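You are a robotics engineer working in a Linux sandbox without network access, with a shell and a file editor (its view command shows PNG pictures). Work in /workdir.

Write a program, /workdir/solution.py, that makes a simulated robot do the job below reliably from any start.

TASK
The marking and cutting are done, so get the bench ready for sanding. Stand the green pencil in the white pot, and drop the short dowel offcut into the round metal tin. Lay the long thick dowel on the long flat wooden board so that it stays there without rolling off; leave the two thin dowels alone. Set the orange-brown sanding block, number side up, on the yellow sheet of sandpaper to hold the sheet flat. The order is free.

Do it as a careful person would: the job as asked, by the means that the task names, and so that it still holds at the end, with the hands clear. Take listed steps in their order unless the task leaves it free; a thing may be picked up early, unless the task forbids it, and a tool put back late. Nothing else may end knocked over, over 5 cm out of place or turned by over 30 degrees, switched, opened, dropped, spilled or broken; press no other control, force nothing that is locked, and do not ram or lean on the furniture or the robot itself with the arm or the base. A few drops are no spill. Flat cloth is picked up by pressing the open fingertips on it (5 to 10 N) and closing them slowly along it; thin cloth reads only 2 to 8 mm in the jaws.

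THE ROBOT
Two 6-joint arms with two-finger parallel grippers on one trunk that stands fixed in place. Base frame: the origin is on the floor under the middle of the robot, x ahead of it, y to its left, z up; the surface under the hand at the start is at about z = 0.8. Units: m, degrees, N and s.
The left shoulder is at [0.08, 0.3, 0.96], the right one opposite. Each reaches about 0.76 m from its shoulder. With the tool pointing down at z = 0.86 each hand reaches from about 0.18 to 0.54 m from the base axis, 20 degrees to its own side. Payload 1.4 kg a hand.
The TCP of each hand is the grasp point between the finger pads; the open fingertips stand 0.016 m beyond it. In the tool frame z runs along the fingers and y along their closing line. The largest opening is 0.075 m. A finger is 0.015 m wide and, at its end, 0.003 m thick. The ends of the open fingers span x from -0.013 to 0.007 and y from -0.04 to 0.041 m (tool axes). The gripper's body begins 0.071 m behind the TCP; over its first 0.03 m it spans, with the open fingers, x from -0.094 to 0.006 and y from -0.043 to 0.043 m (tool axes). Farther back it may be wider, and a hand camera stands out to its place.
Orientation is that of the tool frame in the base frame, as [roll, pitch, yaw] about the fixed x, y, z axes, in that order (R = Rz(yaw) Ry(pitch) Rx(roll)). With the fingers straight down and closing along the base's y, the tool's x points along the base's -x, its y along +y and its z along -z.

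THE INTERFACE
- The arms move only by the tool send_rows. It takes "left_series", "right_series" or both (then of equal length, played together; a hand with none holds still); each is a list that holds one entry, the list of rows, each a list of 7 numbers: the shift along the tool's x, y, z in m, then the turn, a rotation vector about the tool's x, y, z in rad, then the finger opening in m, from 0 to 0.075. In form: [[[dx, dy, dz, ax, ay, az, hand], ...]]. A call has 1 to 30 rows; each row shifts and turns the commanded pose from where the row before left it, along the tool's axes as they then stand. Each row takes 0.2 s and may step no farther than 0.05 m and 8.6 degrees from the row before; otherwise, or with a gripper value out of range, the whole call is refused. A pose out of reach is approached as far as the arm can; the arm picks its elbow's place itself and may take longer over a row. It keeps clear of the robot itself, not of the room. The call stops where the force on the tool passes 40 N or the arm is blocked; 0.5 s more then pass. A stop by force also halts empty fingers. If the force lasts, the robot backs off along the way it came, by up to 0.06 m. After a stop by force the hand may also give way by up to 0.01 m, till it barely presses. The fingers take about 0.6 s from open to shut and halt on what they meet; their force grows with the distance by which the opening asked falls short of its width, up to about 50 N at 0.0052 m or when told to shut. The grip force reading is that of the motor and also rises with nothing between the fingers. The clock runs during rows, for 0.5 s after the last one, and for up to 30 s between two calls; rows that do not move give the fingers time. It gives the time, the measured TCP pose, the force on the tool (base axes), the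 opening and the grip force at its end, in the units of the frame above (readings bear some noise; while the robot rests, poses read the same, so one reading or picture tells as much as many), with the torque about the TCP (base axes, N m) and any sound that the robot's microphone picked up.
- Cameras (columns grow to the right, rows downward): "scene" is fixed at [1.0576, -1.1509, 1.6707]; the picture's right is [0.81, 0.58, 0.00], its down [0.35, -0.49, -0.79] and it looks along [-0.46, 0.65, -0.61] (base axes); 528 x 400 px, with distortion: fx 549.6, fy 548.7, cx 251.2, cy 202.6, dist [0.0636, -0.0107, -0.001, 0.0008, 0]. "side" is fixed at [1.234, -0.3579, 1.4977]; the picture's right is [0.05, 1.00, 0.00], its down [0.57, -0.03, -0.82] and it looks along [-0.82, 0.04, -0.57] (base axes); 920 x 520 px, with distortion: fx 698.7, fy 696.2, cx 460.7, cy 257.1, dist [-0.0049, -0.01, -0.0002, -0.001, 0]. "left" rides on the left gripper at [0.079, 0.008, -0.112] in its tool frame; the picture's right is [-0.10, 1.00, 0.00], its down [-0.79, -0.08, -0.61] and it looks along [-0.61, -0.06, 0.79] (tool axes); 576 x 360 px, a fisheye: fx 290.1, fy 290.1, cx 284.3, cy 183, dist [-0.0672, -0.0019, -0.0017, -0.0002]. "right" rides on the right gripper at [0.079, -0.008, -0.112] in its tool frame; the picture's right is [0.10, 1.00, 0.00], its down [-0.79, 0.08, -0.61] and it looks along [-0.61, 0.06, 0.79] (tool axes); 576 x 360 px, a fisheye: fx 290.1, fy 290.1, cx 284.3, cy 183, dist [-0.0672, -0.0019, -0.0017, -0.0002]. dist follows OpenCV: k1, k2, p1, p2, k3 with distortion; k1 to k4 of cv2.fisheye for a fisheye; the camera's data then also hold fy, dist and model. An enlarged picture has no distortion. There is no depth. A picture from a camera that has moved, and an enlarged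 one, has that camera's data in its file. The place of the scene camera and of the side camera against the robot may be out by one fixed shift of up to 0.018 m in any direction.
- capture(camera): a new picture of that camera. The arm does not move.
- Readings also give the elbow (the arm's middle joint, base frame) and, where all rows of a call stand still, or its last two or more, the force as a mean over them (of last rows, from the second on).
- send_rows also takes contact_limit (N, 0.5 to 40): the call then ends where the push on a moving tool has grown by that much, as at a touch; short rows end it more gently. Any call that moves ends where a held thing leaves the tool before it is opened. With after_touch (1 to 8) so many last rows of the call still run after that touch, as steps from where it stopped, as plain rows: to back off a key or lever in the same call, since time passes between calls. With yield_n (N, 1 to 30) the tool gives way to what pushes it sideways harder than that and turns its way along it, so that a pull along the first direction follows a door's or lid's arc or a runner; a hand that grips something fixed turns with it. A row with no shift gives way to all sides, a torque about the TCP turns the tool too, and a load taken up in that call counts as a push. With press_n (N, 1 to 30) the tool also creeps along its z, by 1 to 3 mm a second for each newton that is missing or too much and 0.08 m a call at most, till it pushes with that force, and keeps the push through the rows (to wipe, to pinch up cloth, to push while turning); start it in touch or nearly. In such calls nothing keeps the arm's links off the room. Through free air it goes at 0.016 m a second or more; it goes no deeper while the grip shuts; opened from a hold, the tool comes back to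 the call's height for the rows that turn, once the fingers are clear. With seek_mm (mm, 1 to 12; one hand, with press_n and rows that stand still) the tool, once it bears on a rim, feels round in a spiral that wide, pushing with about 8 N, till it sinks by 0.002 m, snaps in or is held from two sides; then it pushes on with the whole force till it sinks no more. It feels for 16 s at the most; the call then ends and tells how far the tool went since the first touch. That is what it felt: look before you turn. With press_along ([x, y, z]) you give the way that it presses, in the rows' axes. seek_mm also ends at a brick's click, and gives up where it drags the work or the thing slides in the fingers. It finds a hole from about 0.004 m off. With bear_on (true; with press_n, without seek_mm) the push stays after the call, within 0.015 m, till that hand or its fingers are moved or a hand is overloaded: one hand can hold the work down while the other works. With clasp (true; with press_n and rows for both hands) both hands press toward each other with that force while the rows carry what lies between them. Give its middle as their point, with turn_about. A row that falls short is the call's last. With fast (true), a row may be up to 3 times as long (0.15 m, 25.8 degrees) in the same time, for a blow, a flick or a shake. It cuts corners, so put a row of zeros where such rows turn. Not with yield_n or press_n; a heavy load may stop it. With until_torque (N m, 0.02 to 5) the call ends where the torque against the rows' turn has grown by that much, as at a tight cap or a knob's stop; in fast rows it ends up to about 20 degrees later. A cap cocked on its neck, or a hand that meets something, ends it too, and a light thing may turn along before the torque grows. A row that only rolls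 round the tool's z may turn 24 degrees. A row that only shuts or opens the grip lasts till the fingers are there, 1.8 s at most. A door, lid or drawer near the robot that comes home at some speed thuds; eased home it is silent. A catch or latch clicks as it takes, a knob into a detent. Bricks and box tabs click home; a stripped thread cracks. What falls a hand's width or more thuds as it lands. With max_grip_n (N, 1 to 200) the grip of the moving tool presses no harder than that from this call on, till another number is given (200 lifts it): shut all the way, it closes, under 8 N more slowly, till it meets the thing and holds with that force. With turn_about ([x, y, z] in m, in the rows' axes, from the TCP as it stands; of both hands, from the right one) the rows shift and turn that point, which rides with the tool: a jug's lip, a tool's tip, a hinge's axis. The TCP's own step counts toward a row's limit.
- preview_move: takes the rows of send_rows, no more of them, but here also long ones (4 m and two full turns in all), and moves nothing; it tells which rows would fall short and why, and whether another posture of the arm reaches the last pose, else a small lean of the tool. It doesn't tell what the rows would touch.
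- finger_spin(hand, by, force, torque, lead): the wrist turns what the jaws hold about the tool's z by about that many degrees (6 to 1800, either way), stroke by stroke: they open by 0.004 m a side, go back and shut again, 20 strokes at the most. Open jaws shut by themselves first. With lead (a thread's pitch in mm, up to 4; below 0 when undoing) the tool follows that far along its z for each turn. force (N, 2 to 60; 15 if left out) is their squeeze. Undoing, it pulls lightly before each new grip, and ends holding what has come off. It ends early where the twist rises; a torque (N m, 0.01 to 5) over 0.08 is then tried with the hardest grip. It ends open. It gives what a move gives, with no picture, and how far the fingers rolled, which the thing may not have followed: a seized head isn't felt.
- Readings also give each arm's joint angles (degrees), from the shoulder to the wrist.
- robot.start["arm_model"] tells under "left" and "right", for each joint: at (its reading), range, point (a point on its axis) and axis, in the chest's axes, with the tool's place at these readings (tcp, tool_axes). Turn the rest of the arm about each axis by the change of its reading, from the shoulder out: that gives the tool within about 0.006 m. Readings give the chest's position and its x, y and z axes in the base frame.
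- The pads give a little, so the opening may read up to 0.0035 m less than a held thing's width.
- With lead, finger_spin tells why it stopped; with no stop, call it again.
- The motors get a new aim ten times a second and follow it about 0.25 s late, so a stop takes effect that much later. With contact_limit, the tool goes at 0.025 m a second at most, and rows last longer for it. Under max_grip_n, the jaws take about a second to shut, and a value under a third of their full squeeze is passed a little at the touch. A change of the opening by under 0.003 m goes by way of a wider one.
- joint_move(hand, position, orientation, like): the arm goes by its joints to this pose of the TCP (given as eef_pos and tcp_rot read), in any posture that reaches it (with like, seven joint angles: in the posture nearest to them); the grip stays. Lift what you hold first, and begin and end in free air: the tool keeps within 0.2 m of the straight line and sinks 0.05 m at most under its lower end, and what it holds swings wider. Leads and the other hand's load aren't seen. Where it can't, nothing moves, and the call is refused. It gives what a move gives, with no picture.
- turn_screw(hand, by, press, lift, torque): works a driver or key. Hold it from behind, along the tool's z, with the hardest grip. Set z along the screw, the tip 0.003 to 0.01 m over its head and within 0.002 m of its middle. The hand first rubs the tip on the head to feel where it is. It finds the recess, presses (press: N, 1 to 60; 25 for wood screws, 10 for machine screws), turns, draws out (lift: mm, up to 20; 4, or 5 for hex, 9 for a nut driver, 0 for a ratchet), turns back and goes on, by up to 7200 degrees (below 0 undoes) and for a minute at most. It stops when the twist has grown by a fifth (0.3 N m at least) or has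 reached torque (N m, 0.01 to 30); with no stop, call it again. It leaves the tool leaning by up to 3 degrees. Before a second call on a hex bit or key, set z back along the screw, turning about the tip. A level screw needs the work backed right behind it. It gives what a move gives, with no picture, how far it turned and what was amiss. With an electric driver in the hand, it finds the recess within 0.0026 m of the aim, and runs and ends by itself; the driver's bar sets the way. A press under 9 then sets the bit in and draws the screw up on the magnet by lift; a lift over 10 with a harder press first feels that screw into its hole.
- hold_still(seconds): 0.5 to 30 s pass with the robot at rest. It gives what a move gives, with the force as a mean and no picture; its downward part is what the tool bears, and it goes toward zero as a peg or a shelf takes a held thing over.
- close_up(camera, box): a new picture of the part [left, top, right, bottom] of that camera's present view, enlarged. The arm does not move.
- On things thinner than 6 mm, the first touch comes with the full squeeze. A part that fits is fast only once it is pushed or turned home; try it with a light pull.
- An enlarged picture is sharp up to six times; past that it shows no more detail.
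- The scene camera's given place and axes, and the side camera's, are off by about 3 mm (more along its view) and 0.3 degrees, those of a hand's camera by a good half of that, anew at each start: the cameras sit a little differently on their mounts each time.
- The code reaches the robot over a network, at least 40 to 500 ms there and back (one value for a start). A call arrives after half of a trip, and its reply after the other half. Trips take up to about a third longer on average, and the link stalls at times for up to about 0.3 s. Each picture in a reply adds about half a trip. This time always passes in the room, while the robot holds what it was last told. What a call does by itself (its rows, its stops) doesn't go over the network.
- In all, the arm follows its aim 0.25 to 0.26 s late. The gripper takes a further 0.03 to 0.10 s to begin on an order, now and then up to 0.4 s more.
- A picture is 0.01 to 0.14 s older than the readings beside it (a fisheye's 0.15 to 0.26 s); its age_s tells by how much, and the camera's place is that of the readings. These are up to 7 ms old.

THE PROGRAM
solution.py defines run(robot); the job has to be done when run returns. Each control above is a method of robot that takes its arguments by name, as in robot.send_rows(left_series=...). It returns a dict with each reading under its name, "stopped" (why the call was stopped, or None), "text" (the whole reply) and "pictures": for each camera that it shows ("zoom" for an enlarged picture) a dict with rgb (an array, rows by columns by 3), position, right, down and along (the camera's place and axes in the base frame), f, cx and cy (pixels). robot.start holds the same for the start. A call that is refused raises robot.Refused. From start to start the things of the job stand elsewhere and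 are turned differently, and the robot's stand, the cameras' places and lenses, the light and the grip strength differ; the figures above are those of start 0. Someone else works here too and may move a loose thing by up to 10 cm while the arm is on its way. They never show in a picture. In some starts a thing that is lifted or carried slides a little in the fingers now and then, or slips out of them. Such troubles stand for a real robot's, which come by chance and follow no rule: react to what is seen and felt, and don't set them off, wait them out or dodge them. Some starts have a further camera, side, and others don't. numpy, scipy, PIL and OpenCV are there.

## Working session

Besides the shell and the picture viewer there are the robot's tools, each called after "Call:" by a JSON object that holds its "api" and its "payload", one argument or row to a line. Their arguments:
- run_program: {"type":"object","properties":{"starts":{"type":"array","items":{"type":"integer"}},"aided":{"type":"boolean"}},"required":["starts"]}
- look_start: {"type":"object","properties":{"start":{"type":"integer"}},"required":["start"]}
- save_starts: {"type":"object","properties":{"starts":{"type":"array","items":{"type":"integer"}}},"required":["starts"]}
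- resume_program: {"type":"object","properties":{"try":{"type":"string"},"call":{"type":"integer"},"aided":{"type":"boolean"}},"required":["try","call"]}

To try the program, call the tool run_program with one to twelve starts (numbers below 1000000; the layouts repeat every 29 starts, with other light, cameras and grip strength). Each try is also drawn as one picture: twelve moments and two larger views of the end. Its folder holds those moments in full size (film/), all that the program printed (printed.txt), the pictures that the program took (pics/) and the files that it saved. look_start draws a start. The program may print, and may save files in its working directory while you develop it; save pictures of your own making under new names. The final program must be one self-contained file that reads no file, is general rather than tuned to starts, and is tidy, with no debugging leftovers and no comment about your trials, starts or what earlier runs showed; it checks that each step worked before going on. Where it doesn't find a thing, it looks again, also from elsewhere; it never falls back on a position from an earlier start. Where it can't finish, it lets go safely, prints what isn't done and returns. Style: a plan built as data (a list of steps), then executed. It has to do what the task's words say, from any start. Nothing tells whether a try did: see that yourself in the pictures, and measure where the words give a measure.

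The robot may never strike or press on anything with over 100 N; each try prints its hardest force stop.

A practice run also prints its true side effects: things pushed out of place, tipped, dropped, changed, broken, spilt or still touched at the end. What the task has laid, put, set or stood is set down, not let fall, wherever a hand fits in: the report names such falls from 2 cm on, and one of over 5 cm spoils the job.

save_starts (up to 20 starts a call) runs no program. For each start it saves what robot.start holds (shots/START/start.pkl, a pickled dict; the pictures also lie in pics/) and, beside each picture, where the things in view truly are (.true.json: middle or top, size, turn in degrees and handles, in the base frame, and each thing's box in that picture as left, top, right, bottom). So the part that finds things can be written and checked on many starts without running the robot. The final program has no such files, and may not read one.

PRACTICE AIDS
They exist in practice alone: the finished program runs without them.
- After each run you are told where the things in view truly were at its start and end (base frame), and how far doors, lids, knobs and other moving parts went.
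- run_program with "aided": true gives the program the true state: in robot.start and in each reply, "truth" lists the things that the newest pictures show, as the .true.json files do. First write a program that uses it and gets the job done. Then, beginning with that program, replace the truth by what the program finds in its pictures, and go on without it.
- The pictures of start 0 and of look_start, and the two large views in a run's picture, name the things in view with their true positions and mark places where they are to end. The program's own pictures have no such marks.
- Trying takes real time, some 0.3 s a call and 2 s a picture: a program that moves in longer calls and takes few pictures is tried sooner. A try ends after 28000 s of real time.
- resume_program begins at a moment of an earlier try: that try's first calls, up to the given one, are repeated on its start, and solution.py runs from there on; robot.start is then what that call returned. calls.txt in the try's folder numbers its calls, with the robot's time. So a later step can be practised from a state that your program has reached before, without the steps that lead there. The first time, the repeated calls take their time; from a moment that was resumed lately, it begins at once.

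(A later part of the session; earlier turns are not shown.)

```bash
cd /workdir && cat parts/30_vision.py
```

```text
# ---------------------------------------------------------------- the things and how they look

class Kind:
    """A thing's body, the part of it that shows a clear outline, and its colour class."""

    def __init__(self, corners, tone, yaws=(0.0,), shown=None, spacing=0.006, opening=OPEN, topples=False):
        self.body = Solid(corners, spacing)
        self.shown = self.body if shown is None else Solid(shown, spacing)
        self.tone, self.turns = tone, turn(np.outer(np.radians(yaws), UP))
        if topples:
            self.turns = np.vstack([self.turns, turn(np.outer(np.radians(ANY_YAW[::4]), UP)) @ turn([0, np.pi / 2, 0])])
        self.size = np.ptp(self.body.corners, axis=0)
        self.rest = BENCH_Z + self.size[2] / 2
        middle, half = self.shown.corners.mean(0), np.ptp(self.shown.corners, axis=0) / 2
        self.core = middle + np.random.default_rng(0).uniform(-0.6, 0.6, (12, 3)) * half
        self.inset = min(0.006, half[1])
        self.long = self.size[0] > 0.5
        self.width, self.opening = self.size[1], opening
        self.dots = np.vstack([self.body.corners, self.body.middles[::1 + len(self.body.middles) // 150]])


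ANY_YAW = np.arange(0, 180, 5)
LENGTHWISE = np.arange(60, 120, 1.0)
KINDS = {
    "board": Kind(slab(0.66, 0.089, 0.038, 0.002), "pale", LENGTHWISE, spacing=0.012),
    "dowel": Kind(rod(0.762, 0.016), "pale", LENGTHWISE, spacing=0.012, opening=0.048),
    "thin dowel": Kind(rod(0.914, 0.008, 12), "pale", LENGTHWISE, spacing=0.02),
    "other thin dowel": Kind(rod(0.914, 0.008, 12), "pale", LENGTHWISE, spacing=0.02),
    "pot": Kind(can(0.1, 0.039), "white"),
    "tin": Kind(can(0.07, 0.05), "metal", shown=can(0.002, 0.05, 32) + UP * 0.034),
    "block": Kind(slab(0.12, 0.064, 0.032, 0.003), "cork", ANY_YAW),
    "sheet": Kind(slab(0.14, 0.115, 0.0005), "yellow", ANY_YAW),
    "pencil": Kind(rod(0.172, 0.004, 12), "green", ANY_YAW, shown=rod(0.133, 0.0038, 12), opening=0.024),
    "grey block": Kind(slab(0.12, 0.064, 0.032, 0.003), "white", ANY_YAW),
    "offcut": Kind(can(0.03, 0.0155), "pale", opening=0.052, topples=True),
}
# Weights on (log R, log G, log B) under which a thing of each colour class stands out from the bench by about 1.
EDGE_WEIGHTS = {"pale": [(0, 0.5, 1.0)], "white": [(0, 0.5, 1.0), (-2, 0, 2)], "metal": [(-2.5, 0, 2.5), (0, 0.7, 0.7)],
                "cork": [(4, 0, -2.5), (2.5, -3, 0), (4, 0, -4)], "yellow": [(1, 2, -2.4)], "green": [(-2, 2, 0)]}


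def ramp(value, low, high):
    return np.clip((value - low) / (high - low), 0, 1)


def tones_of(shade):
    """How much each pixel belongs to each colour class, from its log colour relative to the bench."""
    light, green, blue = shade[..., 1], shade[..., 1] - shade[..., 0], shade[..., 2] - shade[..., 1]
    neutral = ramp(green + blue, 0.18, 0.32)
    yellow = ramp(-blue, 0.17, 0.25) * ramp(light, 0.0, 0.2) * ramp(-green, -0.25, -0.15)
    return {"pale": ramp(light + blue, 0.22, 0.45),
            "white": neutral * ramp(light, -0.3, 0.1),
            "metal": neutral * ramp(-light, -0.7, -0.2),
            "yellow": yellow,
            "cork": ramp(0.4 * np.maximum(light, 0) - green - blue, 0.11, 0.2) * (1 - yellow),
            "green": ramp(green - 0.85 * np.maximum(blue, 0), 0.1, 0.25)}


def sample(image, pixels):
    """Interpolated values of an image at pixel places of any shape."""
    flat = pixels.reshape(-1, 2).astype(np.float32)
    count = len(flat)
    flat = np.vstack([flat, np.zeros((1000 - count % 1000, 2), np.float32)])
    values = cv2.remap(image, flat.reshape(-1, 1000, 2), None, cv2.INTER_LINEAR, borderMode=cv2.BORDER_REPLICATE)
    return values.reshape(len(flat), -1)[:count].reshape(pixels.shape[:-1] + image.shape[2:])


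class View:
    """One picture, with its lens and the pose (x right, y down, z along) that it was taken from."""

    def __init__(self, camera, picture):
        self.camera = camera
        self.rgb = np.asarray(picture["rgb"])
        self.focal = np.array([picture["f"], picture.get("fy", picture["f"])])
        self.centre = np.array([picture["cx"], picture["cy"]])
        self.dist = np.array(picture.get("dist", np.zeros(5)), float)
        self.fisheye = picture.get("model") == "fisheye"
        axes = np.array([picture["right"], picture["down"], picture["along"]]).T
        self.told = self.pose = Pose(picture["position"], Rotation.from_matrix(axes).as_matrix())
        self.shade = np.log(cv2.GaussianBlur(self.rgb.astype(np.float32), (0, 0), 0.6) + 8)
        self.tones, self.robot_parts, self.masks = {}, [], {}

    def project(self, points):
        """Pixel places of points, and whether each is inside the picture."""
        local = self.pose.into(points)
        across, depth, d = local[..., :2], local[..., 2:], self.dist
        if self.fisheye:
            radius = np.linalg.norm(across, axis=-1, keepdims=True) + 1e-9
            angle = np.arctan2(radius, depth)
            seen, s = angle < 1.07, np.minimum(angle, 1.4) ** 2
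            plane = across / radius * angle * (1 + s * (d[0] + s * (d[1] + s * (d[2] + s * d[3]))))
        else:
            plane = across / np.maximum(depth, 0.01)
            s = (plane ** 2).sum(-1, keepdims=True)
            seen = (depth > 0.01) & (s < 1.5)
            plane = plane * (1 + s * (d[0] + s * (d[1] + s * d[4])) + 2 * plane @ d[[3, 2], None]) + s * d[[3, 2]]
        pixels = plane * self.focal + self.centre
        inside = (pixels > 2) & (pixels < np.array(self.rgb.shape[1::-1]) - 3)
        return pixels, seen[..., 0] & inside.all(-1)

    def pixel_slopes(self, points):
        """d pixel / d point, as (n, 2, 3)."""
        pixels = self.project(points + 1e-5 * np.eye(4, 3)[:, None])[0]
        return np.moveaxis(pixels[:3] - pixels[3], 0, -1) / 1e-5

    def hidden(self, points, placed, margin=0.002, depth=1.0):
        """Whether the line of sight to each point meets one of the placed solids before that relative depth."""
        hidden = np.zeros(len(points), bool)
        for solid, pose in placed:
            hidden |= solid.crossing(pose.into(self.pose.p), pose.into(points), margin) < depth
        return hidden

    def covered(self, key, placed):
        """A mask of the pixels in which the placed solids appear; it is kept under the key."""
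        if key not in self.masks:
            height, width = self.rgb.shape[:2]
            step = max(3, width // 200)
            grid = np.stack(np.meshgrid(np.arange(0, width, step), np.arange(0, height, step)), -1) + (step - 1) / 2
            lens = np.array([[self.focal[0], 0, self.centre[0]], [0, self.focal[1], self.centre[1]], [0, 0, 1]])
            undistort = cv2.fisheye.undistortPoints if self.fisheye else cv2.undistortPoints
            plane = undistort(grid.reshape(-1, 1, 2), lens, self.dist)[:, 0]
            rays = self.pose.out(unit(np.c_[plane, np.ones(len(plane))]))
            mask = self.hidden(rays, placed, 0.002, 3.0).reshape(grid.shape[:2])
            self.masks[key] = mask.repeat(step, 0).repeat(step, 1)[:height, :width]
        return self.masks[key]

    def bench_shade(self):
        """The bench's own log colour: the middle value of the brown pixels on the work area."""
        grid = np.stack(np.meshgrid(np.arange(0.35, 0.8, 0.01), np.arange(-0.7, 0.3, 0.01), BENCH_Z), -1)
        pixels, seen = self.project(grid.reshape(-1, 3))
        shades = sample(self.shade, pixels[seen])
        return np.median(shades[shades[:, 0] - shades[:, 2] > 0.25], axis=0)


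def silhouette(solid, pose, eye, skip_near_end=False):
    """The edge pieces on a solid's outline: their middles, their spans and the outward directions."""
    to_eye = pose.into(eye) - solid.middles
    left_seen = (solid.left * to_eye).sum(1) > 0
    on_outline = left_seen != ((solid.right * to_eye).sum(1) > 0)
    if skip_near_end:  # end grain is as dark as the bench
        on_outline &= abs(np.where(left_seen, solid.left[:, 0], solid.right[:, 0])) < 0.5
    outward = unit(np.cross(solid.spans[on_outline], to_eye[on_outline]))
    outward *= np.sign((outward * (solid.left + solid.right)[on_outline]).sum(1))[:, None]
    return pose.out(solid.middles[on_outline]), solid.spans[on_outline] @ pose.R.T, outward @ pose.R.T


class Outline:
    """The pieces of a thing's outline that a view should show, in pixels."""

    def __init__(self, view, kind, pose, in_front=(), alike=()):
        points, spans, outward = silhouette(kind.shown, pose, view.pose.p, kind.long)
        pixels, seen = view.project(points)
        seen[seen] = ~(view.hidden(points[seen], in_front) | view.hidden(points[seen], alike, depth=np.inf))
        lengths = np.linalg.norm(spans, axis=1)
        self.share = lengths[seen].sum() / max(lengths.sum(), 1e-9)
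        self.view, self.tone = view, kind.tone
        self.points, self.pixels = points[seen], pixels[seen]
        self.slopes = view.pixel_slopes(self.points)
        along = np.einsum("nij,nj->ni", self.slopes, spans[seen])
        self.normals = unit(along[:, ::-1] * [1, -1])
        self.normals *= np.sign(np.einsum("ni,nij,nj->n", self.normals, self.slopes, outward[seen]))[:, None]
        # Offsets are counted in pixels, or in steps of 0.6 mm where the picture is finer than the shapes are known.
        self.grain = np.maximum(1, 0.0006 * np.linalg.norm(self.slopes[:, 0], axis=1))[:, None]
        self.weights = np.minimum(np.linalg.norm(along, axis=1) / 10 / self.grain[:, 0], 1)

    def motion(self, origin):
        """d pixel / d nudge of the pieces about an origin, as (n, 2, 6)."""
        return np.concatenate([self.slopes, np.cross((self.points - origin)[:, None], self.slopes)], -1)

    def edges(self, reach):
        """For each piece, the offset of the likeliest edge near it, and how clear that edge is."""
        steps = np.arange(-reach - 1.5, reach + 1.6, 0.5)
        probes = self.pixels[:, None] + steps[:, None] * (self.normals * self.grain)[:, None]
        profile = sample(self.view.shade, probes)
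        drop = ((profile[:, :-4] - profile[:, 4:]) @ np.array(EDGE_WEIGHTS[self.tone]).T).max(-1)
        before, here, after, steps = drop[:, :-2], drop[:, 1:-1], drop[:, 2:], steps[3:-3]
        strength = np.where((here >= before) & (here >= after), here, 0)
        pick = np.arange(len(drop)), (np.minimum(strength, 0.6) * np.exp(-(steps / reach) ** 2)).argmax(1)
        bend = np.minimum(before - 2 * here + after, -1e-6)[pick]
        offsets = steps[pick[1]] + np.clip(0.25 * (before - after)[pick] / bend, -0.5, 0.5)
        return offsets, ramp(strength[pick], 0.1, 0.25)

    def support(self):
        """The part of the outline that has an edge right under it."""
        offsets, clear = self.edges(3)
        return (self.weights * clear * ramp(-abs(offsets), -2.0, -1.2)).sum() / (self.weights.sum() + 1e-9)


def match_scores(view, kind, tone_map, pose, shifts, count=200):
    """How well the thing's colour fills its outline and ends there, for shifted copies of a pose; NaN is hidden."""
    points, spans, outward = silhouette(kind.shown, pose, view.pose.p, kind.long)
    lengths = np.linalg.norm(spans, axis=1)
    pick = np.searchsorted(np.cumsum(lengths), (np.arange(count) + 0.5) / count * lengths.sum())
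    probes = np.vstack([points[pick] - kind.inset * outward[pick], points[pick] + 0.007 * outward[pick],
                        pose.out(kind.core)])
    pixels, seen = view.project(probes + shifts[:, None])
    inside, outside, core = np.split(np.where(seen, sample(tone_map, pixels), np.nan), [count, 2 * count], axis=1)
    filled = (np.nansum(core, 1) + 0.5) / (np.isfinite(core).sum(1) + 1)
    return np.nansum(1.3 * inside - 0.3 - np.nan_to_num(outside, nan=0.4), 1) / count * np.sqrt(filled)


def search(view, kind, tone_map, low, high, height):
    """The best-matching level poses with their middles in a region, as (score, pose), best first."""
    step = max(0.006, kind.size[0] / 70)
    xs, ys = (np.arange(a, b, step) for a, b in zip(low, high))
    places = np.stack(np.meshgrid(xs, ys, height), -1).reshape(-1, 3)
    pixels, seen = view.project(places + kind.core.mean(0))
    spread = max(1, int(0.02 * view.focal[0] / np.linalg.norm(places.mean(0) - view.pose.p)))
    likely = cv2.dilate(np.nan_to_num(tone_map), np.ones((spread, spread)))
    places = places[seen & (sample(likely, pixels) > 0.6)]
    if not len(places):
        return []
    middle = places.mean(0)
    scores = np.array([match_scores(view, kind, tone_map, Pose(middle, R), places - middle, 32) for R in kind.turns])
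    scores -= 0.08 * (kind.turns[:, 2, 2, None] < 0.5)
    turns, scores, found = kind.turns[scores.argmax(0)], scores.max(0), []
    for _ in range(4):
        k = scores.argmax()
        if scores[k] < 0.1:
            break
        found.append(polish(view, kind, tone_map, Pose(places[k], turns[k])))
        scores[np.linalg.norm(places - places[k], axis=1) < 0.03] = 0
    return sorted(found, key=lambda entry: -entry[0])


def polish(view, kind, tone_map, pose):
    """The best match close to a pose, as (score, pose)."""
    yaw_step, along = np.radians(1 if kind.long else 5), flat_pose(0, 0, 0, heading(pose.R[:, 0])).R
    for step in (0.004, 0.002, 0.001):
        grid = np.stack(np.meshgrid(np.arange(-3, 4) * max(1, kind.size[0] / 0.2), np.arange(-3, 4), 0), -1)
        shifts = step * grid.reshape(-1, 3) @ along.T
        turned = [pose.nudged(np.r_[0, 0, 0, UP * k * yaw_step * step / 0.008]) for k in (0, -1, 1)]
        scores = np.array([match_scores(view, kind, tone_map, option, shifts) for option in turned])
        k, j = np.unravel_index((scores - 0.02 * np.linalg.norm(shifts, axis=1)).argmax(), scores.shape)
        pose = turned[k].shifted(shifts[j])
    return scores[k, j], pose


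def vacated(view, kind, tone_map, old, new):
    """Whether the picture shows bare the places that a thing would have left by moving from one pose to another."""
    points = old.out(kind.core)
    points = points[~view.hidden(points, [(kind.body, new)], depth=np.inf)]
    pixels, seen = view.project(points)
    tones = sample(tone_map, pixels[seen])
    tones = tones[np.isfinite(tones)]
    return len(points) < 3 or (len(tones) >= 2 and tones.mean() < 0.4)


def slide_search(view, kind, tone_map, pose, tool):
    """The best match among the poses that a held thing can slide or swivel to between the pads."""
    shifts = np.stack(np.meshgrid(np.arange(-0.03, 0.031, 0.003), 0, np.arange(-0.006, 0.013, 0.003)), -1)
    shifts = shifts.reshape(-1, 3) @ tool.R.T
    angles = np.linspace(-1, 1, 31) * min(0.6, 0.1 / kind.size[0])
    swivelled = [tool @ Pose(R=turn([0, angle, 0])) @ tool.inverse() @ pose for angle in angles]
    scores = np.array([match_scores(view, kind, tone_map, option, shifts, 60) for option in swivelled])
    scores -= 3 * np.linalg.norm(shifts, axis=1) + 0.2 * abs(angles)[:, None]
    k, j = np.unravel_index(scores.argmax(), scores.shape)
    return swivelled[k].shifted(shifts[j])
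```

```bash
cd /workdir && cat parts/40_world.py
```

```text
# ---------------------------------------------------------------- what is believed about the bench and the robot

WORK_AREA = (np.array([0.2, -0.85]), np.array([0.92, 0.5]))
FRESH = np.array([0.02, 0.02, 1e-4, 1e-4, 1e-4, 0.1])
SLIDING = np.array([0.006, 0.001, 0.004, 0.01, 0.1, 0.01])
HELD = np.array([0.001, 0.0005, 0.0005, 0.005, 0.008, 0.005])


class World:
    """One Gaussian estimate of the cameras' errors, the arms' calibration and the things' places."""

    def __init__(self):
        self.mean, self.cov, self.slots = np.zeros(0), np.zeros((0, 0)), {}
        self.anchors, self.bench_shades, self.joints, self.widths = {}, {}, {}, {}
        self.loads = dict.fromkeys(HANDS)  # (name, tool pose in the thing's frame)
        self.inside = {}  # things that were let go in a vessel
        self.origins = {}  # where things were taken from
        self.astray = set()  # things that may be far from where they are believed
        for key in ("picture", *KINDS):
            self.define(key, FRESH)
        self.define("shift", [0.01] * 3)
        for camera in ("scene", "side"):
            self.define(camera, [0.003] * 3 + [0.004] * 3)
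        for hand in HANDS:
            self.define((hand, "joints"), np.radians([0.8, 0.8, 0.8, 4, 3, 4]))
            self.define((hand, "base"), [0.014] * 3 + [0.004, 0.008, 0.002])
            self.define((hand, "mount"), [0.001] * 3 + [0.002] * 3)

    def define(self, key, sigma, axes=None):
        """Start a group of unknowns anew, with these standard deviations (along axes, for a nudge)."""
        if key not in self.slots:
            self.slots[key] = slice(len(self.mean), len(self.mean) + len(sigma))
            self.mean, self.cov = np.pad(self.mean, (0, len(sigma))), np.pad(self.cov, (0, len(sigma)))
        slot = self.slots[key]
        spread = np.diag(sigma) if axes is None else np.kron(np.eye(2), axes) * sigma
        self.mean[slot], self.cov[slot], self.cov[:, slot] = 0, 0, 0
        self.cov[slot, slot] = spread @ spread.T

    def loosen(self, key, sigma):
        self.cov[self.slots[key], self.slots[key]] += np.diag(np.square(sigma))

    def value(self, key):
        return self.mean[self.slots[key]]

    # things

    def put(self, name, pose, sigma=FRESH, axes=None):
        self.anchors[name] = pose
        self.define(name, sigma, axes)

    def release(self, name, pose):
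        """Believe a pose only vaguely, in the ways that the thing can move: on its support, or between the pads."""
        holder = self.holder(name)
        self.put(name, pose, *((SLIDING, self.tool(holder).R) if holder else (FRESH,)))

    def holder(self, name):
        return next((hand for hand, load in self.loads.items() if load and load[0] == name), None)

    def take_hold(self, hand, name):
        self.loads[hand] = name, self.pose(name).inverse() @ self.tool(hand)

    def lose_hold(self, hand):
        """The load has left the fingers and lies on what is below it. Returns its name."""
        name, self.loads[hand] = self.loads[hand][0], None
        pose = self.pose(name)
        height = KINDS[name].rest + KINDS["board"].size[2] * self.over_board(pose, 0.0)
        self.put(name, flat_pose(*pose.p[:2], height, heading(pose.R[:, 0])))
        return name

    def forget(self, name):
        self.anchors.pop(name, None)

    def knows(self, name):
        return name in self.anchors

    def pose(self, name):
        return self.anchors[name].nudged(self.value(name))

    def bodies(self, without=()):
        return [(KINDS[name].body, self.pose(name)) for name in self.anchors if name not in (*without, "sheet")]

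    # arms

    def move_arm(self, hand, joints, width):
        self.joints[hand], self.widths[hand] = joints, width
        if self.loads[hand]:
            name, grip = self.loads[hand]
            self.put(name, self.tool(hand) @ grip.inverse(), HELD, self.tool(hand).R)

    def base(self, hand):
        return Pose(SHOULDER[hand]).nudged(self.value((hand, "base")))

    def links(self, hand, joints):
        return [self.base(hand) @ link for link in link_poses(joints + self.value((hand, "joints")))]

    def tool(self, hand, joints=None):
        """Where the tool truly is at these joint readings (by default the latest)."""
        return self.links(hand, self.joints[hand] if joints is None else joints)[5] @ TOOL_AT_ZERO

    def reach(self, hand, tool):
        """The joint readings at which the tool truly is at this pose."""
        return joints_for(self.base(hand).inverse() @ tool) - self.value((hand, "joints"))

    def arm_parts(self, hand, joints=None, width=None):
        """The arm as placed solids: fingers, palm, camera, links."""
        links = self.links(hand, self.joints[hand] if joints is None else joints)
        tool, half = links[5] @ TOOL_AT_ZERO, (self.widths[hand] if width is None else width) / 2
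        return ([(solid, tool @ Pose((0, side * half, 0))) for side, solid in FINGERS]
                + [(solid, tool) for solid in PALM + CAMERA_PARTS] + [(solid, links[k]) for k, solid in ARM_LINKS])

    # pictures

    def place_view(self, view):
        """Set the view's pose and what it sees of the robot; returns d pose / d unknowns."""
        slopes, hand = np.zeros((6, len(self.mean))), view.camera
        slopes[:, self.slots["picture"]] = np.eye(6)
        if hand in HANDS:
            joints = self.joints[hand]
            mount = (Pose(SHOULDER[hand]) @ link_poses(joints)[5] @ TOOL_AT_ZERO).inverse() @ view.told
            tool = self.tool(hand)
            pose = tool @ mount.nudged(self.value((hand, "mount")))
            for k, link in enumerate(self.links(hand, joints)):
                axis = link.R @ JOINT_AXES[k]
                slopes[:, self.slots[hand, "joints"].start + k] = np.r_[
                    np.cross(axis, pose.p - link.out(JOINT_POINTS[k])), axis]
            slopes[:, self.slots[hand, "base"]] = np.block([[np.eye(3), np.cross(pose.p - SHOULDER[hand], np.eye(3))],
                                                            [np.zeros((3, 3)), np.eye(3)]])
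            slopes[:, self.slots[hand, "mount"]] = np.kron(np.eye(2), tool.R)
        else:
            pose = view.told.nudged(self.value(view.camera)).shifted(self.value("shift"))
            slopes[:, self.slots[view.camera]] = np.eye(6)
            slopes[:3, self.slots["shift"]] = np.eye(3)
        view.pose = pose.nudged(self.value("picture"))
        view.robot_parts = [(solid, Pose()) for solid in TRUNK]
        for other in HANDS:
            view.robot_parts += self.arm_parts(other)[:len(FINGERS) + len(PALM) if other == hand else None]
        return slopes

    def outline(self, view, name):
        others = [n for n in self.anchors if n not in (name, "sheet")]
        alike = [n for n in others if KINDS[n].tone == KINDS[name].tone and {n, name} != {"dowel", "board"}]
        placed = {n: (KINDS[n].body, self.pose(n)) for n in others}
        return Outline(view, KINDS[name], self.pose(name), view.robot_parts + list(placed.values()),
                       [placed[n] for n in alike])

    def align(self, view):
        """Coarse step for a view whose pose is still vague: try many poses against the things' colours."""
        random, start = np.random.default_rng(0), self.mean.copy()
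        for scale, tries in ((1.0, 3000), (0.4, 1000), (0.15, 1000)):
            slopes = self.place_view(view)
            outlines = [self.outline(view, name) for name in self.anchors]
            spread = slopes @ self.cov @ slopes.T
            nudges = random.multivariate_normal(np.zeros(6), spread * scale ** 2, tries)
            moves = [-np.einsum("pij,nj->npi", o.motion(view.pose.p)[::2], nudges) for o in outlines]
            if not any(move.size for move in moves):
                return
            blur = np.clip(np.concatenate(moves, 1).std() / 3, 1.5, 6)
            total = nudges + slopes @ (self.mean - start)
            scores = -0.15 * (total @ np.linalg.inv(spread) * total).sum(1)
            for outline, move in zip(outlines, moves):
                tone_map = cv2.GaussianBlur(view.tones[outline.tone], (0, 0), blur)
                pixels, step = outline.pixels[::2] + move, blur * outline.normals[::2]
                scores += (sample(tone_map, pixels - step) - sample(tone_map, pixels + step)) @ outline.weights[::2]
            gain = self.cov @ slopes.T @ np.linalg.inv(spread)
            for name in self.anchors:
                gain[self.slots[name]] = 0
            self.mean = self.mean + gain @ nudges[np.argsort(-scores)[:3]].mean(0)

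    def fit(self, view, names, prior, reaches):
        """Move the estimate till the named things' outlines lie on the picture's edges; returns its covariance."""
        prior_weight = np.linalg.inv(self.cov)
        weight = prior_weight
        for reach in reaches:
            view_slopes, rows, offsets, weights = self.place_view(view), [], [], []
            for name in names:
                outline = self.outline(view, name)
                across = (outline.normals / outline.grain)[:, None]
                row = -(across @ outline.motion(view.pose.p))[:, 0] @ view_slopes
                row[:, self.slots[name]] += (across @ outline.motion(self.pose(name).p))[:, 0]
                offset, clear = outline.edges(reach)
                rows.append(row)
                offsets.append(offset)
                weights.append(clear * outline.weights / (1 + outline.weights.sum() / 40))
            if not rows:
                break
            rows, offsets, weights = (np.concatenate(part) for part in (rows, offsets, weights))
            step = np.zeros(len(self.mean))
            for _ in range(4):
                trust = weights / (1 + ((offsets - rows @ step) / (reach / 2.5)) ** 2) ** 2
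                weight = prior_weight + rows.T @ (rows * trust[:, None])
                step = np.linalg.solve(weight, rows.T @ (trust * offsets) + prior_weight @ (prior - self.mean))
            self.mean = self.mean + step
        self.place_view(view)
        return np.linalg.inv(weight)

    def tone_map(self, view, name):
        """The thing's colour class in a view, NaN where the robot or another thing is."""
        covered = view.covered("robot", view.robot_parts)
        for other in self.anchors.keys() - {name, "sheet"}:
            covered = covered | view.covered(other, [(KINDS[other].body, self.pose(other))])
        return np.where(covered, np.nan, view.tones[KINDS[name].tone]).astype(np.float32)

    def merit(self, view, name, tone_map):
        """How well the believed pose fits the picture: by its edges alone, and together with its colour."""
        outline = self.outline(view, name)
        support = outline.support() * (outline.share > 0.2)
        colour = match_scores(view, KINDS[name], tone_map, self.pose(name), np.zeros((1, 3)))[0]
        return support, support * (0.7 + 0.3 * ramp(outline.share, 0.2, 0.7)) + colour

    def over_board(self, pose, margin):
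        """Whether the middle of a thing is over the board, that far inside its long edges."""
        reach = KINDS["board"].size[:2] / 2 - margin
        return self.knows("board") and (abs(self.pose("board").into(pose.p)[:2]) < reach).all()

    def candidates(self, view, name, tone_map):
        """Poses in which a loose thing may be, going by its colour."""
        kind, (low, high) = KINDS[name], WORK_AREA
        if not self.knows(name) or name in self.astray:
            regions = [WORK_AREA]
        else:
            pose = self.pose(name)
            regions = [(np.maximum(low, pose.p[:2] - 0.14), np.minimum(high, pose.p[:2] + 0.14))]
            if vacated(view, kind, tone_map, pose, pose.shifted(-UP)):
                regions.append(WORK_AREA)
        found = [entry for region in regions for entry in search(view, kind, tone_map, *region, kind.rest)]
        if name != "board":
            found = [(score, pose) for score, pose in found if not self.over_board(pose, -0.3 * kind.width)]
        if name == "dowel" and self.knows("board") and name in self.astray:
            middle = self.pose("board").p[:2]
            on_top = search(view, kind, tone_map, middle - 0.1, middle + 0.1, kind.rest + KINDS["board"].size[2])
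            found += [(score, pose) for score, pose in on_top if self.over_board(pose, 0.0)]
        return [pose for score, pose in found if score > 0.25]

    def rival(self, view, name):
        """A pose that explains the picture clearly better than the one believed, or None."""
        kind, tone_map, holder = KINDS[name], self.tone_map(view, name), self.holder(name)
        best, starts, to_beat, old = None, [], 0.85, None
        if self.knows(name):
            old = self.pose(name)
            starts, to_beat = [old], max(to_beat, self.merit(view, name, tone_map)[1] + (0.06 if kind.long else 0.2))
        if holder:
            starts.append(slide_search(view, kind, tone_map, old, self.tool(holder)))
        else:
            starts += self.candidates(view, name, tone_map)
        saved = self.mean.copy(), self.cov.copy(), dict(self.anchors)
        for start in starts:
            self.release(name, start)
            self.fit(view, [name], self.mean.copy(), (5, 3, 2))
            pose, (support, merit) = self.pose(name), self.merit(view, name, tone_map)
            if old is not None and name not in self.astray:
                merit -= 0.2 * (np.linalg.norm(pose.p - old.p) > 0.14)
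                support *= vacated(view, kind, tone_map, old, pose)
            if support > 0.6 and merit > to_beat:
                best, to_beat = pose, merit
            self.mean, self.cov, self.anchors = (part.copy() for part in saved)
            self.place_view(view)
        return best

    def patch_area(self, view, name, hue):
        """The area in the middle of a thing's top, or of a vessel's mouth, that stands out in this hue."""
        kind, step = KINDS[name], 0.002
        grid = np.stack(np.meshgrid(*[np.arange(-0.05, 0.05, step)] * 2, kind.size[2] / 2), -1).reshape(-1, 3)
        points = self.pose(name).out(grid[np.hypot(grid[:, 0], grid[:, 1]) < kind.width / 2 - 0.008])
        pixels, seen = view.project(points)
        seen &= ~view.hidden(points, view.robot_parts + self.bodies([name]), 0.006)
        if seen.mean() < 0.4:
            return 0.0
        values = sample(view.shade, pixels[seen]) @ hue
        return (values > np.median(values) + 0.11).sum() * step ** 2

    def observe(self, camera, picture, wanted=()):
        """Take in a picture: register it, follow the known things and seek the wanted ones. Returns the view."""
        view = View(camera, picture)
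        self.define("picture", [7e-4] * 3 + [2e-3] * 3 if camera in HANDS else [2e-4] * 6)
        for name in self.anchors:
            self.loosen(name, [4e-4, 4e-4, 0, 0, 0, 2e-4 / KINDS[name].size[0]])
        if camera in HANDS:
            self.loosen((camera, "base"), [5e-4] * 3 + [0] * 3)
            self.loosen((camera, "joints"), [7e-4] * 6)
        self.place_view(view)
        if camera not in self.bench_shades:
            self.bench_shades[camera] = view.bench_shade()
        view.tones = tones_of(view.shade - self.bench_shades[camera])
        prior = self.mean.copy()
        if self.anchors:
            self.align(view)
            self.fit(view, list(self.anchors), prior, (8, 5, 3, 2))
        view.moved = []
        outlines = {name: self.outline(view, name) for name in self.anchors
                    if name not in wanted and not self.holder(name)}
        doubtful = [name for name, outline in outlines.items() if outline.share > 0.3 and outline.support() < 0.4]
        for name in (*wanted, *doubtful):
            pose = self.rival(view, name)
            if pose is not None:
                view.moved.append(name)
                view.masks.pop(name, None)
                self.release(name, pose)
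                prior[self.slots[name]] = 0
        if view.moved:
            self.fit(view, list(self.anchors), prior, (5, 3))
        outlines = {name: self.outline(view, name) for name in self.anchors}
        view.share = {name: outline.share for name, outline in outlines.items()}
        view.support = {name: outline.support() for name, outline in outlines.items()}
        view.seen = {name for name in outlines if view.support[name] > 0.5 and view.share[name] > 0.15}
        self.cov = self.fit(view, [name for name in outlines if view.support[name] > 0.4], prior, (3, 2))
        self.astray -= view.seen
        for name in view.seen:
            if self.holder(name):
                self.take_hold(self.holder(name), name)
        return view
```

```bash
cd /workdir && cat parts/50_planning.py parts/60_rig.py
```

```text
# ---------------------------------------------------------------- room to move

HOLLOW = {"pot": 0.005, "tin": 0.002}  # wall thickness
ENOUGH = 0.025
PARKED = np.radians([0, -5, 0, 80, 0, 0])
POT_FLOOR = 0.009
DRAG_OPENING = 0.012
PENCIL_SWAY = Solid(lathe([(0.05, 0.036), (0.1, 0.068), (0.135, 0.02)], 2, 12), 1.0)  # over the pot's middle


def distance_to(solid, points, wall=None):
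    """How far points in a solid's own frame are from it; with a wall, it is an open round vessel."""
    low, high = solid.corners.min(0), solid.corners.max(0)
    gap = np.maximum(low - points, points - high).max(-1)
    near = gap < 2 * ENOUGH
    if wall is None:
        gap[near] = solid.gap(points[near])
    else:
        x, y, z = points[near].T
        across = abs(np.hypot(x, y) - high[0] + wall / 2) - wall / 2
        gap[near] = np.where(z > high[2], np.hypot(np.maximum(across, 0), z - high[2]), across)
    return gap


def dots(solid):
    return np.vstack([solid.corners, solid.middles])


def finger_dots(opening):
    return np.vstack([dots(solid) + (0, side * opening / 2, 0) for side, solid in FINGERS])


def slack(world, hand, joints, opening, load=None, touching=()):
    """For each posture, the room that the hand and its load (name, grip) have beyond their safety margins.

    The fingers and the load may be in contact with what is named in touching."""
    links = world.links(hand, joints)
    tool = links[5] @ TOOL_AT_ZERO
    body = np.concatenate([tool.out(np.vstack([dots(solid) for solid in PALM + CAMERA_PARTS])),
                           links[3].out(dots(ARM_LINKS[3][1]))], 1)
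    groups = [(body, 0.008, ()), (tool.out(finger_dots(opening)), 0.003, touching)]
    if load:
        groups.append(((tool @ load[1].inverse()).out(KINDS[load[0]].dots), 0.003, touching))
    obstacles = [(name, KINDS[name].body, world.pose(name)) for name in world.anchors
                 if name != "sheet" and not (load and name == load[0])]
    if world.knows("pot") and world.inside.get("pencil") == "pot":
        obstacles.append(("pencil", PENCIL_SWAY, world.pose("pot")))
    obstacles += [("robot", solid, Pose()) for solid in TRUNK]
    obstacles += [("robot", *part) for part in world.arm_parts(other_hand(hand))]
    spare = np.full(len(joints), ENOUGH)
    for points, margin, allowed in groups:
        if "bench" not in allowed:
            spare = np.minimum(spare, points[..., 2].min(1) - BENCH_Z - margin)
        low, high = points.min((0, 1)) - 2 * ENOUGH, points.max((0, 1)) + 2 * ENOUGH
        for name, solid, pose in obstacles:
            corners = pose.out(solid.corners)
            if name not in allowed and (corners.max(0) > low).all() and (corners.min(0) < high).all():
                spare = np.minimum(spare, distance_to(solid, pose.into(points), HOLLOW.get(name)).min(1) - margin)
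    for points, *_ in groups[:2]:
        spare = np.minimum(spare, above_clutter(world, points).min(1))
    return spare


def above_clutter(world, points):
    """Tools of unknown shape lie to both sides of the job's things: how far points are clear of those strips."""
    sides = [world.pose(name).p[1] for name in ("pot", "offcut", "sheet", "block", "pencil") if world.knows(name)]
    y, z = points[..., 1], points[..., 2]
    beyond = np.maximum(min(sides, default=0) - y, y - max(sides, default=0))
    return np.maximum(0.18 - beyond, z - BENCH_Z - 0.15)


def between(start, end):
    return np.linspace(start, end, 2 + int(abs(end - start).max() / 0.03))


def way_along(poses):
    """The distance covered up to each of a series of poses, turns included."""
    turns = Rotation.from_matrix(poses.R[1:] @ poses.R[:-1].swapaxes(1, 2)).magnitude()
    return np.r_[0, np.cumsum(np.hypot(np.linalg.norm(np.diff(poses.p, axis=0), axis=1), 0.3 * turns) + 1e-9)]


def raised(world, hand, joints, height):
    """The posture with the tool that much higher, as far as the joints allow."""
    tool = world.tool(hand, joints).shifted(UP * height)
    return np.clip(world.reach(hand, tool), JOINT_LOW + 0.1, JOINT_HIGH - 0.1)


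def route(world, hand, goal, opening):
    """A short way to a posture that keeps well clear of everything, as close-set postures, or None."""
    ends, load = np.array([world.joints[hand], goal]), world.loads[hand]
    needed = min(0.004, slack(world, hand, ends, opening, load).min() - 0.003)
    heights = world.tool(hand, ends).p[:, 2]
    levels = [heights, *(np.maximum(heights, heights.min() + up) for up in (0.02, 0.04, 0.07, 0.11, 0.16, 0.22, 0.28)),
              heights + 0.03, heights + 0.07, heights + (0.07, 0), heights + (0, 0.05)]
    ways = [[raised(world, hand, q, level - z) for q, z, level in zip(ends, heights, pair) if level > z]
            for pair in levels]
    # Where the wrist turns much, it may do so early or late, or over the parking place.
    for first, last in [way for way in ways if len(way) == 2]:
        ways += [[first, np.r_[first[:3], last[3:]], last], [first, np.r_[last[:3], first[3:]], last]]
    ways += [[way[0], PARKED, way[1]] for way in ways if len(way) == 2]
    best, least = None, np.inf
    for way in ways:
        stops = [ends[0], *way, ends[1]]
        path = np.vstack([between(a, b) for a, b in zip(stops, stops[1:])])
        steps = np.gradient(way_along(world.tool(hand, path)))
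        if steps.sum() < least:
            spare = slack(world, hand, path, opening, load)
            cost = steps @ (1 + 40 * ramp(-spare, -ENOUGH, 0) ** 2)
            if spare.min() >= needed and cost < least:
                best, least = path, cost
    return best


# ---------------------------------------------------------------- where to take hold and where to let go

class Options:
    """Tool poses to choose from, each with a cost and the shift to the pose that it is approached from."""

    def __init__(self, tools, costs, backs):
        self.tools, self.costs, self.backs = tools, costs, np.broadcast_to(backs, tools.p.shape)

    def ranked(self, world, hand, opening, load=None, touching=(), limit=np.inf, count=120):
        """The reachable and free ones, as (cost, tool, back), cheapest first."""
        joints = np.stack([world.reach(hand, self.tools.shifted(part * self.backs)) for part in (0, 0.4, 1)], 1)
        room = joint_room(joints).min(1)
        costs = np.where(room > 2, self.costs + 4 * ramp(-room, -14, -2) ** 2, np.inf)
        order, found = np.argsort(costs)[:(costs < limit).sum()], []
        for batch in np.array_split(order, range(count, len(order), count))[:6]:
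            if len(batch) and not (found and costs[batch[0]] > min(found)[0]):
                spare = slack(world, hand, joints[batch].reshape(-1, 6), opening, load, touching).reshape(-1, 3).min(1)
                found += [(costs[k] + 4 * ramp(-s, -0.01, 0) ** 2, k) for k, s in zip(batch, spare) if s > 0]
        return [(cost, self.tools[k], self.backs[k]) for cost, k in sorted(found) if cost < limit]


def combinations(*values):
    return [column.ravel() for column in np.meshgrid(*values)]


def grips(pose, name, yaw, tilt, roll, along, depth, gap, costs, rise=0.0):
    """Tool poses that straddle a thing: its middle line lies at least depth beyond the TCP, and the fingertips stay
    gap above what it rests on. Yaw and along refer to the thing's own x axis."""
    kind = KINDS[name]
    R = pose.R @ turn(np.radians(roll)[:, None] * (1, 0, 0)) @ tool_axes(yaw, tilt)
    tips = box((-0.008, -kind.opening / 2, TIP), (0.007, kind.opening / 2, TIP))
    lowest = (R[:, 2] @ tips.T).min(1)
    depth = np.maximum(depth, (gap - kind.size[2] / 2 - rise - lowest) / -R[:, 2, 2])
    tools = Pose(pose.out(along[:, None] * (1, 0, 0)) + np.outer(rise, UP) - depth[:, None] * R[:, :, 2], R)
    return Options(tools, costs, (kind.size[2] + 0.035) * unit(UP - 0.7 * R[:, :, 2]))


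def dowel_grips(pose):
    yaw, tilt, roll, along = combinations([0, 180], [0, -10, 10], np.arange(-20, 21, 10), [0, -0.01, 0.01])
    costs = (tilt / 15) ** 2 + (roll / 12) ** 2 + (along / 0.007) ** 2
    return grips(pose, "dowel", yaw, tilt, roll, along, 0.005, 0.004, costs)


def pencil_grips(pose):
    yaw, tilt, roll, along = combinations([0, 180], np.arange(-45, 46, 15), [0, -8, 8], [-0.055, -0.04, 0.04, 0.055])
    costs = (tilt / 35) ** 2 + (roll / 4) ** 2 + 0.3 * (abs(along) > 0.05)
    return grips(pose, "pencil", yaw, tilt, roll, along, 0.0, -0.001, costs)


def offcut_grips(pose):
    yaw, tilt, rise = combinations(np.arange(0, 360, 10), [-15, 0, 15, 25, 35, 42, 48, 53], [0.001, 0.006])
    costs = (tilt / 35) ** 2 + 60 * rise
    if abs(pose.R[2, 2]) < 0.5:
        costs += 12 * np.sin(np.radians(2 * yaw)) ** 2
    return grips(flat_pose(*pose.p, heading(pose.R[:, 1])), "offcut", yaw, tilt, 0 * yaw, 0 * yaw, 0.004, 0.004, costs, rise)


def block_grips(pose):
    yaw, tilt, roll, along = combinations([0, 180], [-40, -30, -15, 0, 15, 30, 40, 48], np.arange(-15, 16, 5),
                                          [0, -0.02, 0.02, -0.038, 0.038])
    costs = (tilt / 35) ** 2 + (roll / 4) ** 2 + (along / 0.03) ** 2
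    return grips(pose, "block", yaw, tilt, roll, along, 0.004, 0.004, costs)


def level_spots(support, height, grip, yaw, x, y, costs, lift):
    """Tool poses that put a thing level at (x, y, yaw) in its support's frame."""
    places = Pose(np.c_[x, y, np.full(len(x), height)], turn(np.outer(np.radians(yaw), UP)))
    return Options(support @ places @ grip, costs, UP * lift)


def along_board(board, grip):
    yaw, x = combinations([0, 180], [0, -0.025, 0.025])
    height = (KINDS["board"].size[2] + KINDS["dowel"].size[2]) / 2
    return level_spots(board, height, grip, yaw, x, 0 * x, (x / 0.025) ** 2, 0.028)


def onto_sheet(sheet, grip):
    yaw, x, y = combinations(np.arange(0, 360, 10), [0, -0.01, 0.01], [0, -0.012, 0.012])
    costs = 3 * np.sin(np.radians(yaw)) ** 2 + (np.hypot(x, y) / 0.012) ** 2
    return level_spots(sheet, KINDS["block"].size[2] / 2, grip, yaw, x, y, costs, 0.028)


def into_tin(tin, grip):
    """The offcut hangs in or just over the tin, whichever way up."""
    yaw, tilt, height, inward = combinations(np.arange(-180, 180, 15), [0, 15, 30, 40, 50, 60],
                                             [-0.005, 0.015, 0.03, 0.045, 0.06], [0, 0.012])
    R = tool_axes(yaw, tilt)
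    middles = tin.p + np.outer(height, UP) - inward[:, None] * unit(R[:, :, 2] * (1, 1, 0))
    costs = (tilt / 60) ** 2 + 30 * height + 40 * inward
    backs = (0.08 - height)[:, None] * (UP - 0.3 * R[:, :, 2] * (1, 1, 0))
    return Options(Pose(middles - R @ grip.inverse().p, R), costs, backs)


def into_pot(pot, grip):
    """The pencil's longer free end goes down to the pot's floor, upright or leaning a little."""
    lean, way, spin = combinations([0, 8, 15, 22], np.arange(0, 360, 45), np.arange(0, 360, 12))
    keep = (lean > 0) | (way == 0)
    lean, way, spin = np.radians([lean[keep], way[keep], spin[keep]])
    end = np.sign(grip.p[0])
    tipped = turn(lean[:, None] * np.c_[-np.sin(way), np.cos(way), 0 * way])
    R = tipped @ turn(np.outer(spin, UP)) @ turn([0, -end * np.pi / 2, 0])
    upward, depth = tipped[:, :, 2], KINDS["pot"].size[2] / 2 - POT_FLOOR
    middles = pot.p + upward * (KINDS["pencil"].size[0] / 2 - depth / upward[:, 2:])
    return Options(Pose(middles, R) @ grip, (np.degrees(lean) / 14) ** 2, upward * 0.128)


def onto_bench(origin, grip):
    """Back on the bench, at or near the pose that the thing was taken from."""
    yaw, x, y = combinations([0, -20, 20], *[np.arange(-0.06, 0.061, 0.02)] * 2)
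    turned = Pose(origin.p + np.c_[x, y, 0 * x], turn(np.outer(np.radians(yaw), UP)) @ origin.R)
    return Options(turned @ grip, (yaw / 20) ** 2 + (np.hypot(x, y) / 0.03) ** 2, UP * 0.03)


def presses(pose, name):
    """Tool poses with the nearly shut fingertips on a thing's top."""
    yaw, tilt, along = combinations(np.arange(-90, 91, 15), np.arange(0, 61, 10), [0, -0.2, 0.2, -0.38, 0.38])
    R, size = tool_axes(yaw, tilt), KINDS[name].size
    tips = box((-0.008, 0, TIP), (0.007, 0, TIP))
    lowest = np.einsum("nij,nj->ni", R, tips[(R[:, 2] @ tips.T).argmin(1)])
    points = pose.out(np.outer(along * min(size[0], 0.12), (1, 0, 0))) + UP * size[2] / 2
    return Options(Pose(points - lowest, R), (tilt / 35) ** 2 + (along / 0.3) ** 2, UP * 0.025)


def views_onto(point):
    """Tool poses from which the hand's camera looks as steeply as may be down on a point, past the fingers."""
    way, slant, spin, aside, distance = combinations(np.arange(-90, 91, 30), np.arange(0, 51, 10), np.arange(0, 360, 20),
                                                     np.radians([15, 25]), [0.19, 0.23, 0.28])
    sight = tool_axes(way, slant)
    R = sight @ turn(np.outer(np.radians(spin), UP)) @ turn(np.outer(aside, (0, 1, 0)))
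    return Options(Pose(point - distance[:, None] * sight[:, :, 2] - R @ CAMERA_PLACE, R), (slant / 15) ** 2, 0.0)


Choice = namedtuple("Choice", "cost hand tool back")


def choose_spot(world, step, hand, grip, limit=np.inf):
    """The best way to put down a thing held with this grip, or None."""
    kind = KINDS[step.thing]
    ranked = step.spots(world.pose(step.target), grip).ranked(
        world, hand, kind.width + 0.014, (step.thing, grip), step.rests_on, limit, 30)
    return Choice(ranked[0][0], hand, *ranked[0][1:]) if ranked else None


def choose_grip(world, step, pose=None):
    """The best way to take a thing so that it can also be put where the step wants it, or None."""
    pose, best = pose or world.pose(step.thing), Choice(np.inf, None, None, None)
    for hand in HANDS:
        for cost, tool, back in step.grips(pose).ranked(world, hand, KINDS[step.thing].opening, None,
                                                        (step.thing, "bench"), best.cost):
            spot = cost < best.cost and choose_spot(world, step, hand, pose.inverse() @ tool, best.cost - cost)
            if spot:
                best = Choice(cost + spot.cost, hand, tool, back)
    return best if best.hand else None


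def choose_drag(world, step, present):
    """A press on a thing and a shift along the bench that allow a better grip than the present one, or None."""
    name, best, least = step.thing, None, present.cost + 3 if present else np.inf
    pose, kind = world.pose(name), KINDS[name]
    for hand in HANDS:
        for cost, tool, back in presses(pose, name).ranked(world, hand, DRAG_OPENING, None, (name,))[:1]:
            for length, way in itertools.product((0.03, 0.06, 0.09), range(0, 360, 30)):
                shift = length * toward(way)
                joints = world.reach(hand, tool.shifted(np.outer([0.5, 1], shift)))
                on_sheet = abs(world.pose("sheet").into(pose.shifted(shift).out(kind.dots))) < KINDS["sheet"].size / 2
                total = cost + 20 * length + 5 * on_sheet[:, :2].all(1).any()
                if total < least and joint_room(joints).min() > 2 and slack(
                        world, hand, joints, DRAG_OPENING, (name, pose.inverse() @ tool), ("bench",)).min() > 0.005:
                    grip = choose_grip(world, step, pose.shifted(shift))
                    if grip and total + grip.cost < least:
                        best, least = (Choice(cost, hand, tool, back), shift), total + grip.cost
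    return best


# ---------------------------------------------------------------- moving and looking

class Trouble(Exception):
    """An attempt cannot go on as planned."""


FRICTION = np.radians([0.16, 0.58, 0.2, 0.1, 0.15, 0.15])  # how far a moving joint trails its command
PRESSING = 0.018  # a command this far ahead of the tool means that something is in the way


def read_pose(hand, joints):
    """The tool pose that the robot reports at these joint readings."""
    return Pose(SHOULDER[hand]) @ link_poses(joints)[5] @ TOOL_AT_ZERO


class Rig:
    """The robot, driven by where its tools truly are."""

    def __init__(self, robot):
        self.robot, self.world = robot, World()
        self.fixed_cameras = [camera for camera in ("scene", "side") if camera in robot.start["pictures"]]
        self.note(robot.start)
        self.aims, self.openings = dict(self.world.joints), dict.fromkeys(HANDS, OPEN)
        self.drags = dict.fromkeys(HANDS, np.zeros(6))  # the way that each joint last moved

    def note(self, reply):
        for hand in HANDS:
            turned = Rotation.from_euler("xyz", reply[f"{hand}_tcp_rot"], degrees=True)
            tool = Pose(reply[f"{hand}_eef_pos"] - SHOULDER[hand], turned.as_matrix())
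            self.world.move_arm(hand, joints_for(tool), reply[f"{hand}_width"])

    def send(self, hand, aims):
        """Command these postures, one a row, with the present opening."""
        rows = [self.aims[hand]]
        for aim in aims:
            parts = int(np.ceil(way_along(read_pose(hand, np.array([rows[-1], aim])))[-1] / 0.042))
            rows += list(np.linspace(rows[-1], aim, parts + 1)[1:])
        for first in range(0, len(rows) - 1, 30):
            batch = np.array(rows[first:first + 31])
            poses = read_pose(hand, batch)
            steps = poses[:-1].inverse() @ poses[1:]
            series = np.c_[steps.p, rotvec(steps.R), np.full(len(steps.p), self.openings[hand])]
            try:
                reply = self.robot.send_rows(**{f"{hand}_series": [series.tolist()]})
            except self.robot.Refused as refusal:
                raise Trouble(f"a move was refused ({refusal})") from refusal
            self.aims[hand] = batch[-1]
            self.note(reply)
            stopped = reply["stopped"] or next((key for key in reply if "out of reach" in key), None)
            if stopped:
                self.aims[hand], self.drags[hand] = self.world.joints[hand], np.zeros(6)
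            load = self.world.loads[hand]
            if load and not self.holds(hand, load[0]):
                self.world.astray.add(self.world.lose_hold(hand))
                raise Trouble(f"the {load[0]} slipped out of the fingers")
            if stopped:
                raise Trouble(f"the {hand} arm was stopped ({stopped})")

    def follow(self, hand, path, speed, keep_bias, friction=FRICTION):
        """Move through close-set postures, starting and ending gently, with the command ahead by the friction.

        What the command is ahead beyond that is kept or let fade."""
        way = way_along(read_pose(hand, path))
        count = int(np.ceil(1.3 * way[-1] / (0.2 * speed)))
        pace = np.minimum(1.6 * np.sin((np.arange(count) + 0.5) / count * np.pi), 1)
        parts = np.cumsum(pace) / pace.sum()
        rows = np.stack([np.interp(parts * way[-1], way, column) for column in path.T], -1)
        last, drag, aims = self.world.joints[hand], self.drags[hand], []
        bias = self.aims[hand] - last - friction * drag
        for row, part in zip(rows, parts):
            drag, last = np.clip(drag + (row - last) / np.radians(0.2), -1, 1), row
            aims.append(row + friction * drag + bias * (1 if keep_bias else 1 - part))
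        self.drags[hand] = drag
        self.send(hand, aims + aims[-1:])

    def travel(self, hand, goal):
        """Go to a posture by a free way."""
        for _ in range(2):
            path = route(self.world, hand, goal, max(self.world.widths[hand], self.openings[hand]))
            if path is None:
                raise Trouble(f"there is no free way for the {hand} hand")
            self.follow(hand, path, 0.12 if self.world.loads[hand] else 0.17, keep_bias=False)
            if np.linalg.norm(self.lead(hand)) < 0.03:
                return
            self.aims[hand] = self.world.joints[hand]

    def glide(self, hand, tool, speed=0.06, friction=FRICTION):
        """Go straight to a tool pose."""
        start = self.world.tool(hand)
        line = start.nudged(np.outer(np.linspace(0, 1, 15), tool.minus(start)))
        self.follow(hand, np.clip(self.world.reach(hand, line), JOINT_LOW, JOINT_HIGH), speed, True, friction)

    def shift(self, hand, by, speed=0.06):
        self.glide(hand, self.world.tool(hand).shifted(by), speed)

    def lead(self, hand):
        """How far the command lies ahead of the tool."""
        return read_pose(hand, self.aims[hand]).p - read_pose(hand, self.world.joints[hand]).p

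    def settle(self, hand, tool, tolerance, speed=0.04):
        """Go straight to a tool pose and work off what is left, but not against a hindrance. Returns the miss."""
        for boldness in (1, 0.6, 0.4, 0.3, 0.2, 0.2, 0.2, 0.2):
            self.glide(hand, tool, speed, boldness * FRICTION)
            miss = tool.p - self.world.tool(hand).p
            if np.linalg.norm(miss) < tolerance or self.lead(hand) @ unit(miss) > PRESSING:
                break
        return np.linalg.norm(miss)

    def ease(self, hand):
        """Stop pushing: command the posture that the arm has."""
        self.drags[hand] = np.zeros(6)
        self.send(hand, [self.world.joints[hand]] * 2)

    def jaws(self, hand, opening, rows=3):
        opening = float(np.clip(opening, 0, OPEN))
        if opening != self.openings[hand]:
            self.openings[hand] = opening
            self.send(hand, [self.aims[hand]] * rows)

    def holds(self, hand, name):
        return abs(self.world.widths[hand] - KINDS[name].width + 0.001) < 0.004

    def look(self, camera, wanted=()):
        return self.world.observe(camera, self.robot.capture(camera=camera)["pictures"][camera], wanted)

    def park(self, *hands):
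        for hand in hands:
            if abs(self.world.joints[hand] - PARKED).max() > 0.05:
                self.travel(hand, PARKED)
```

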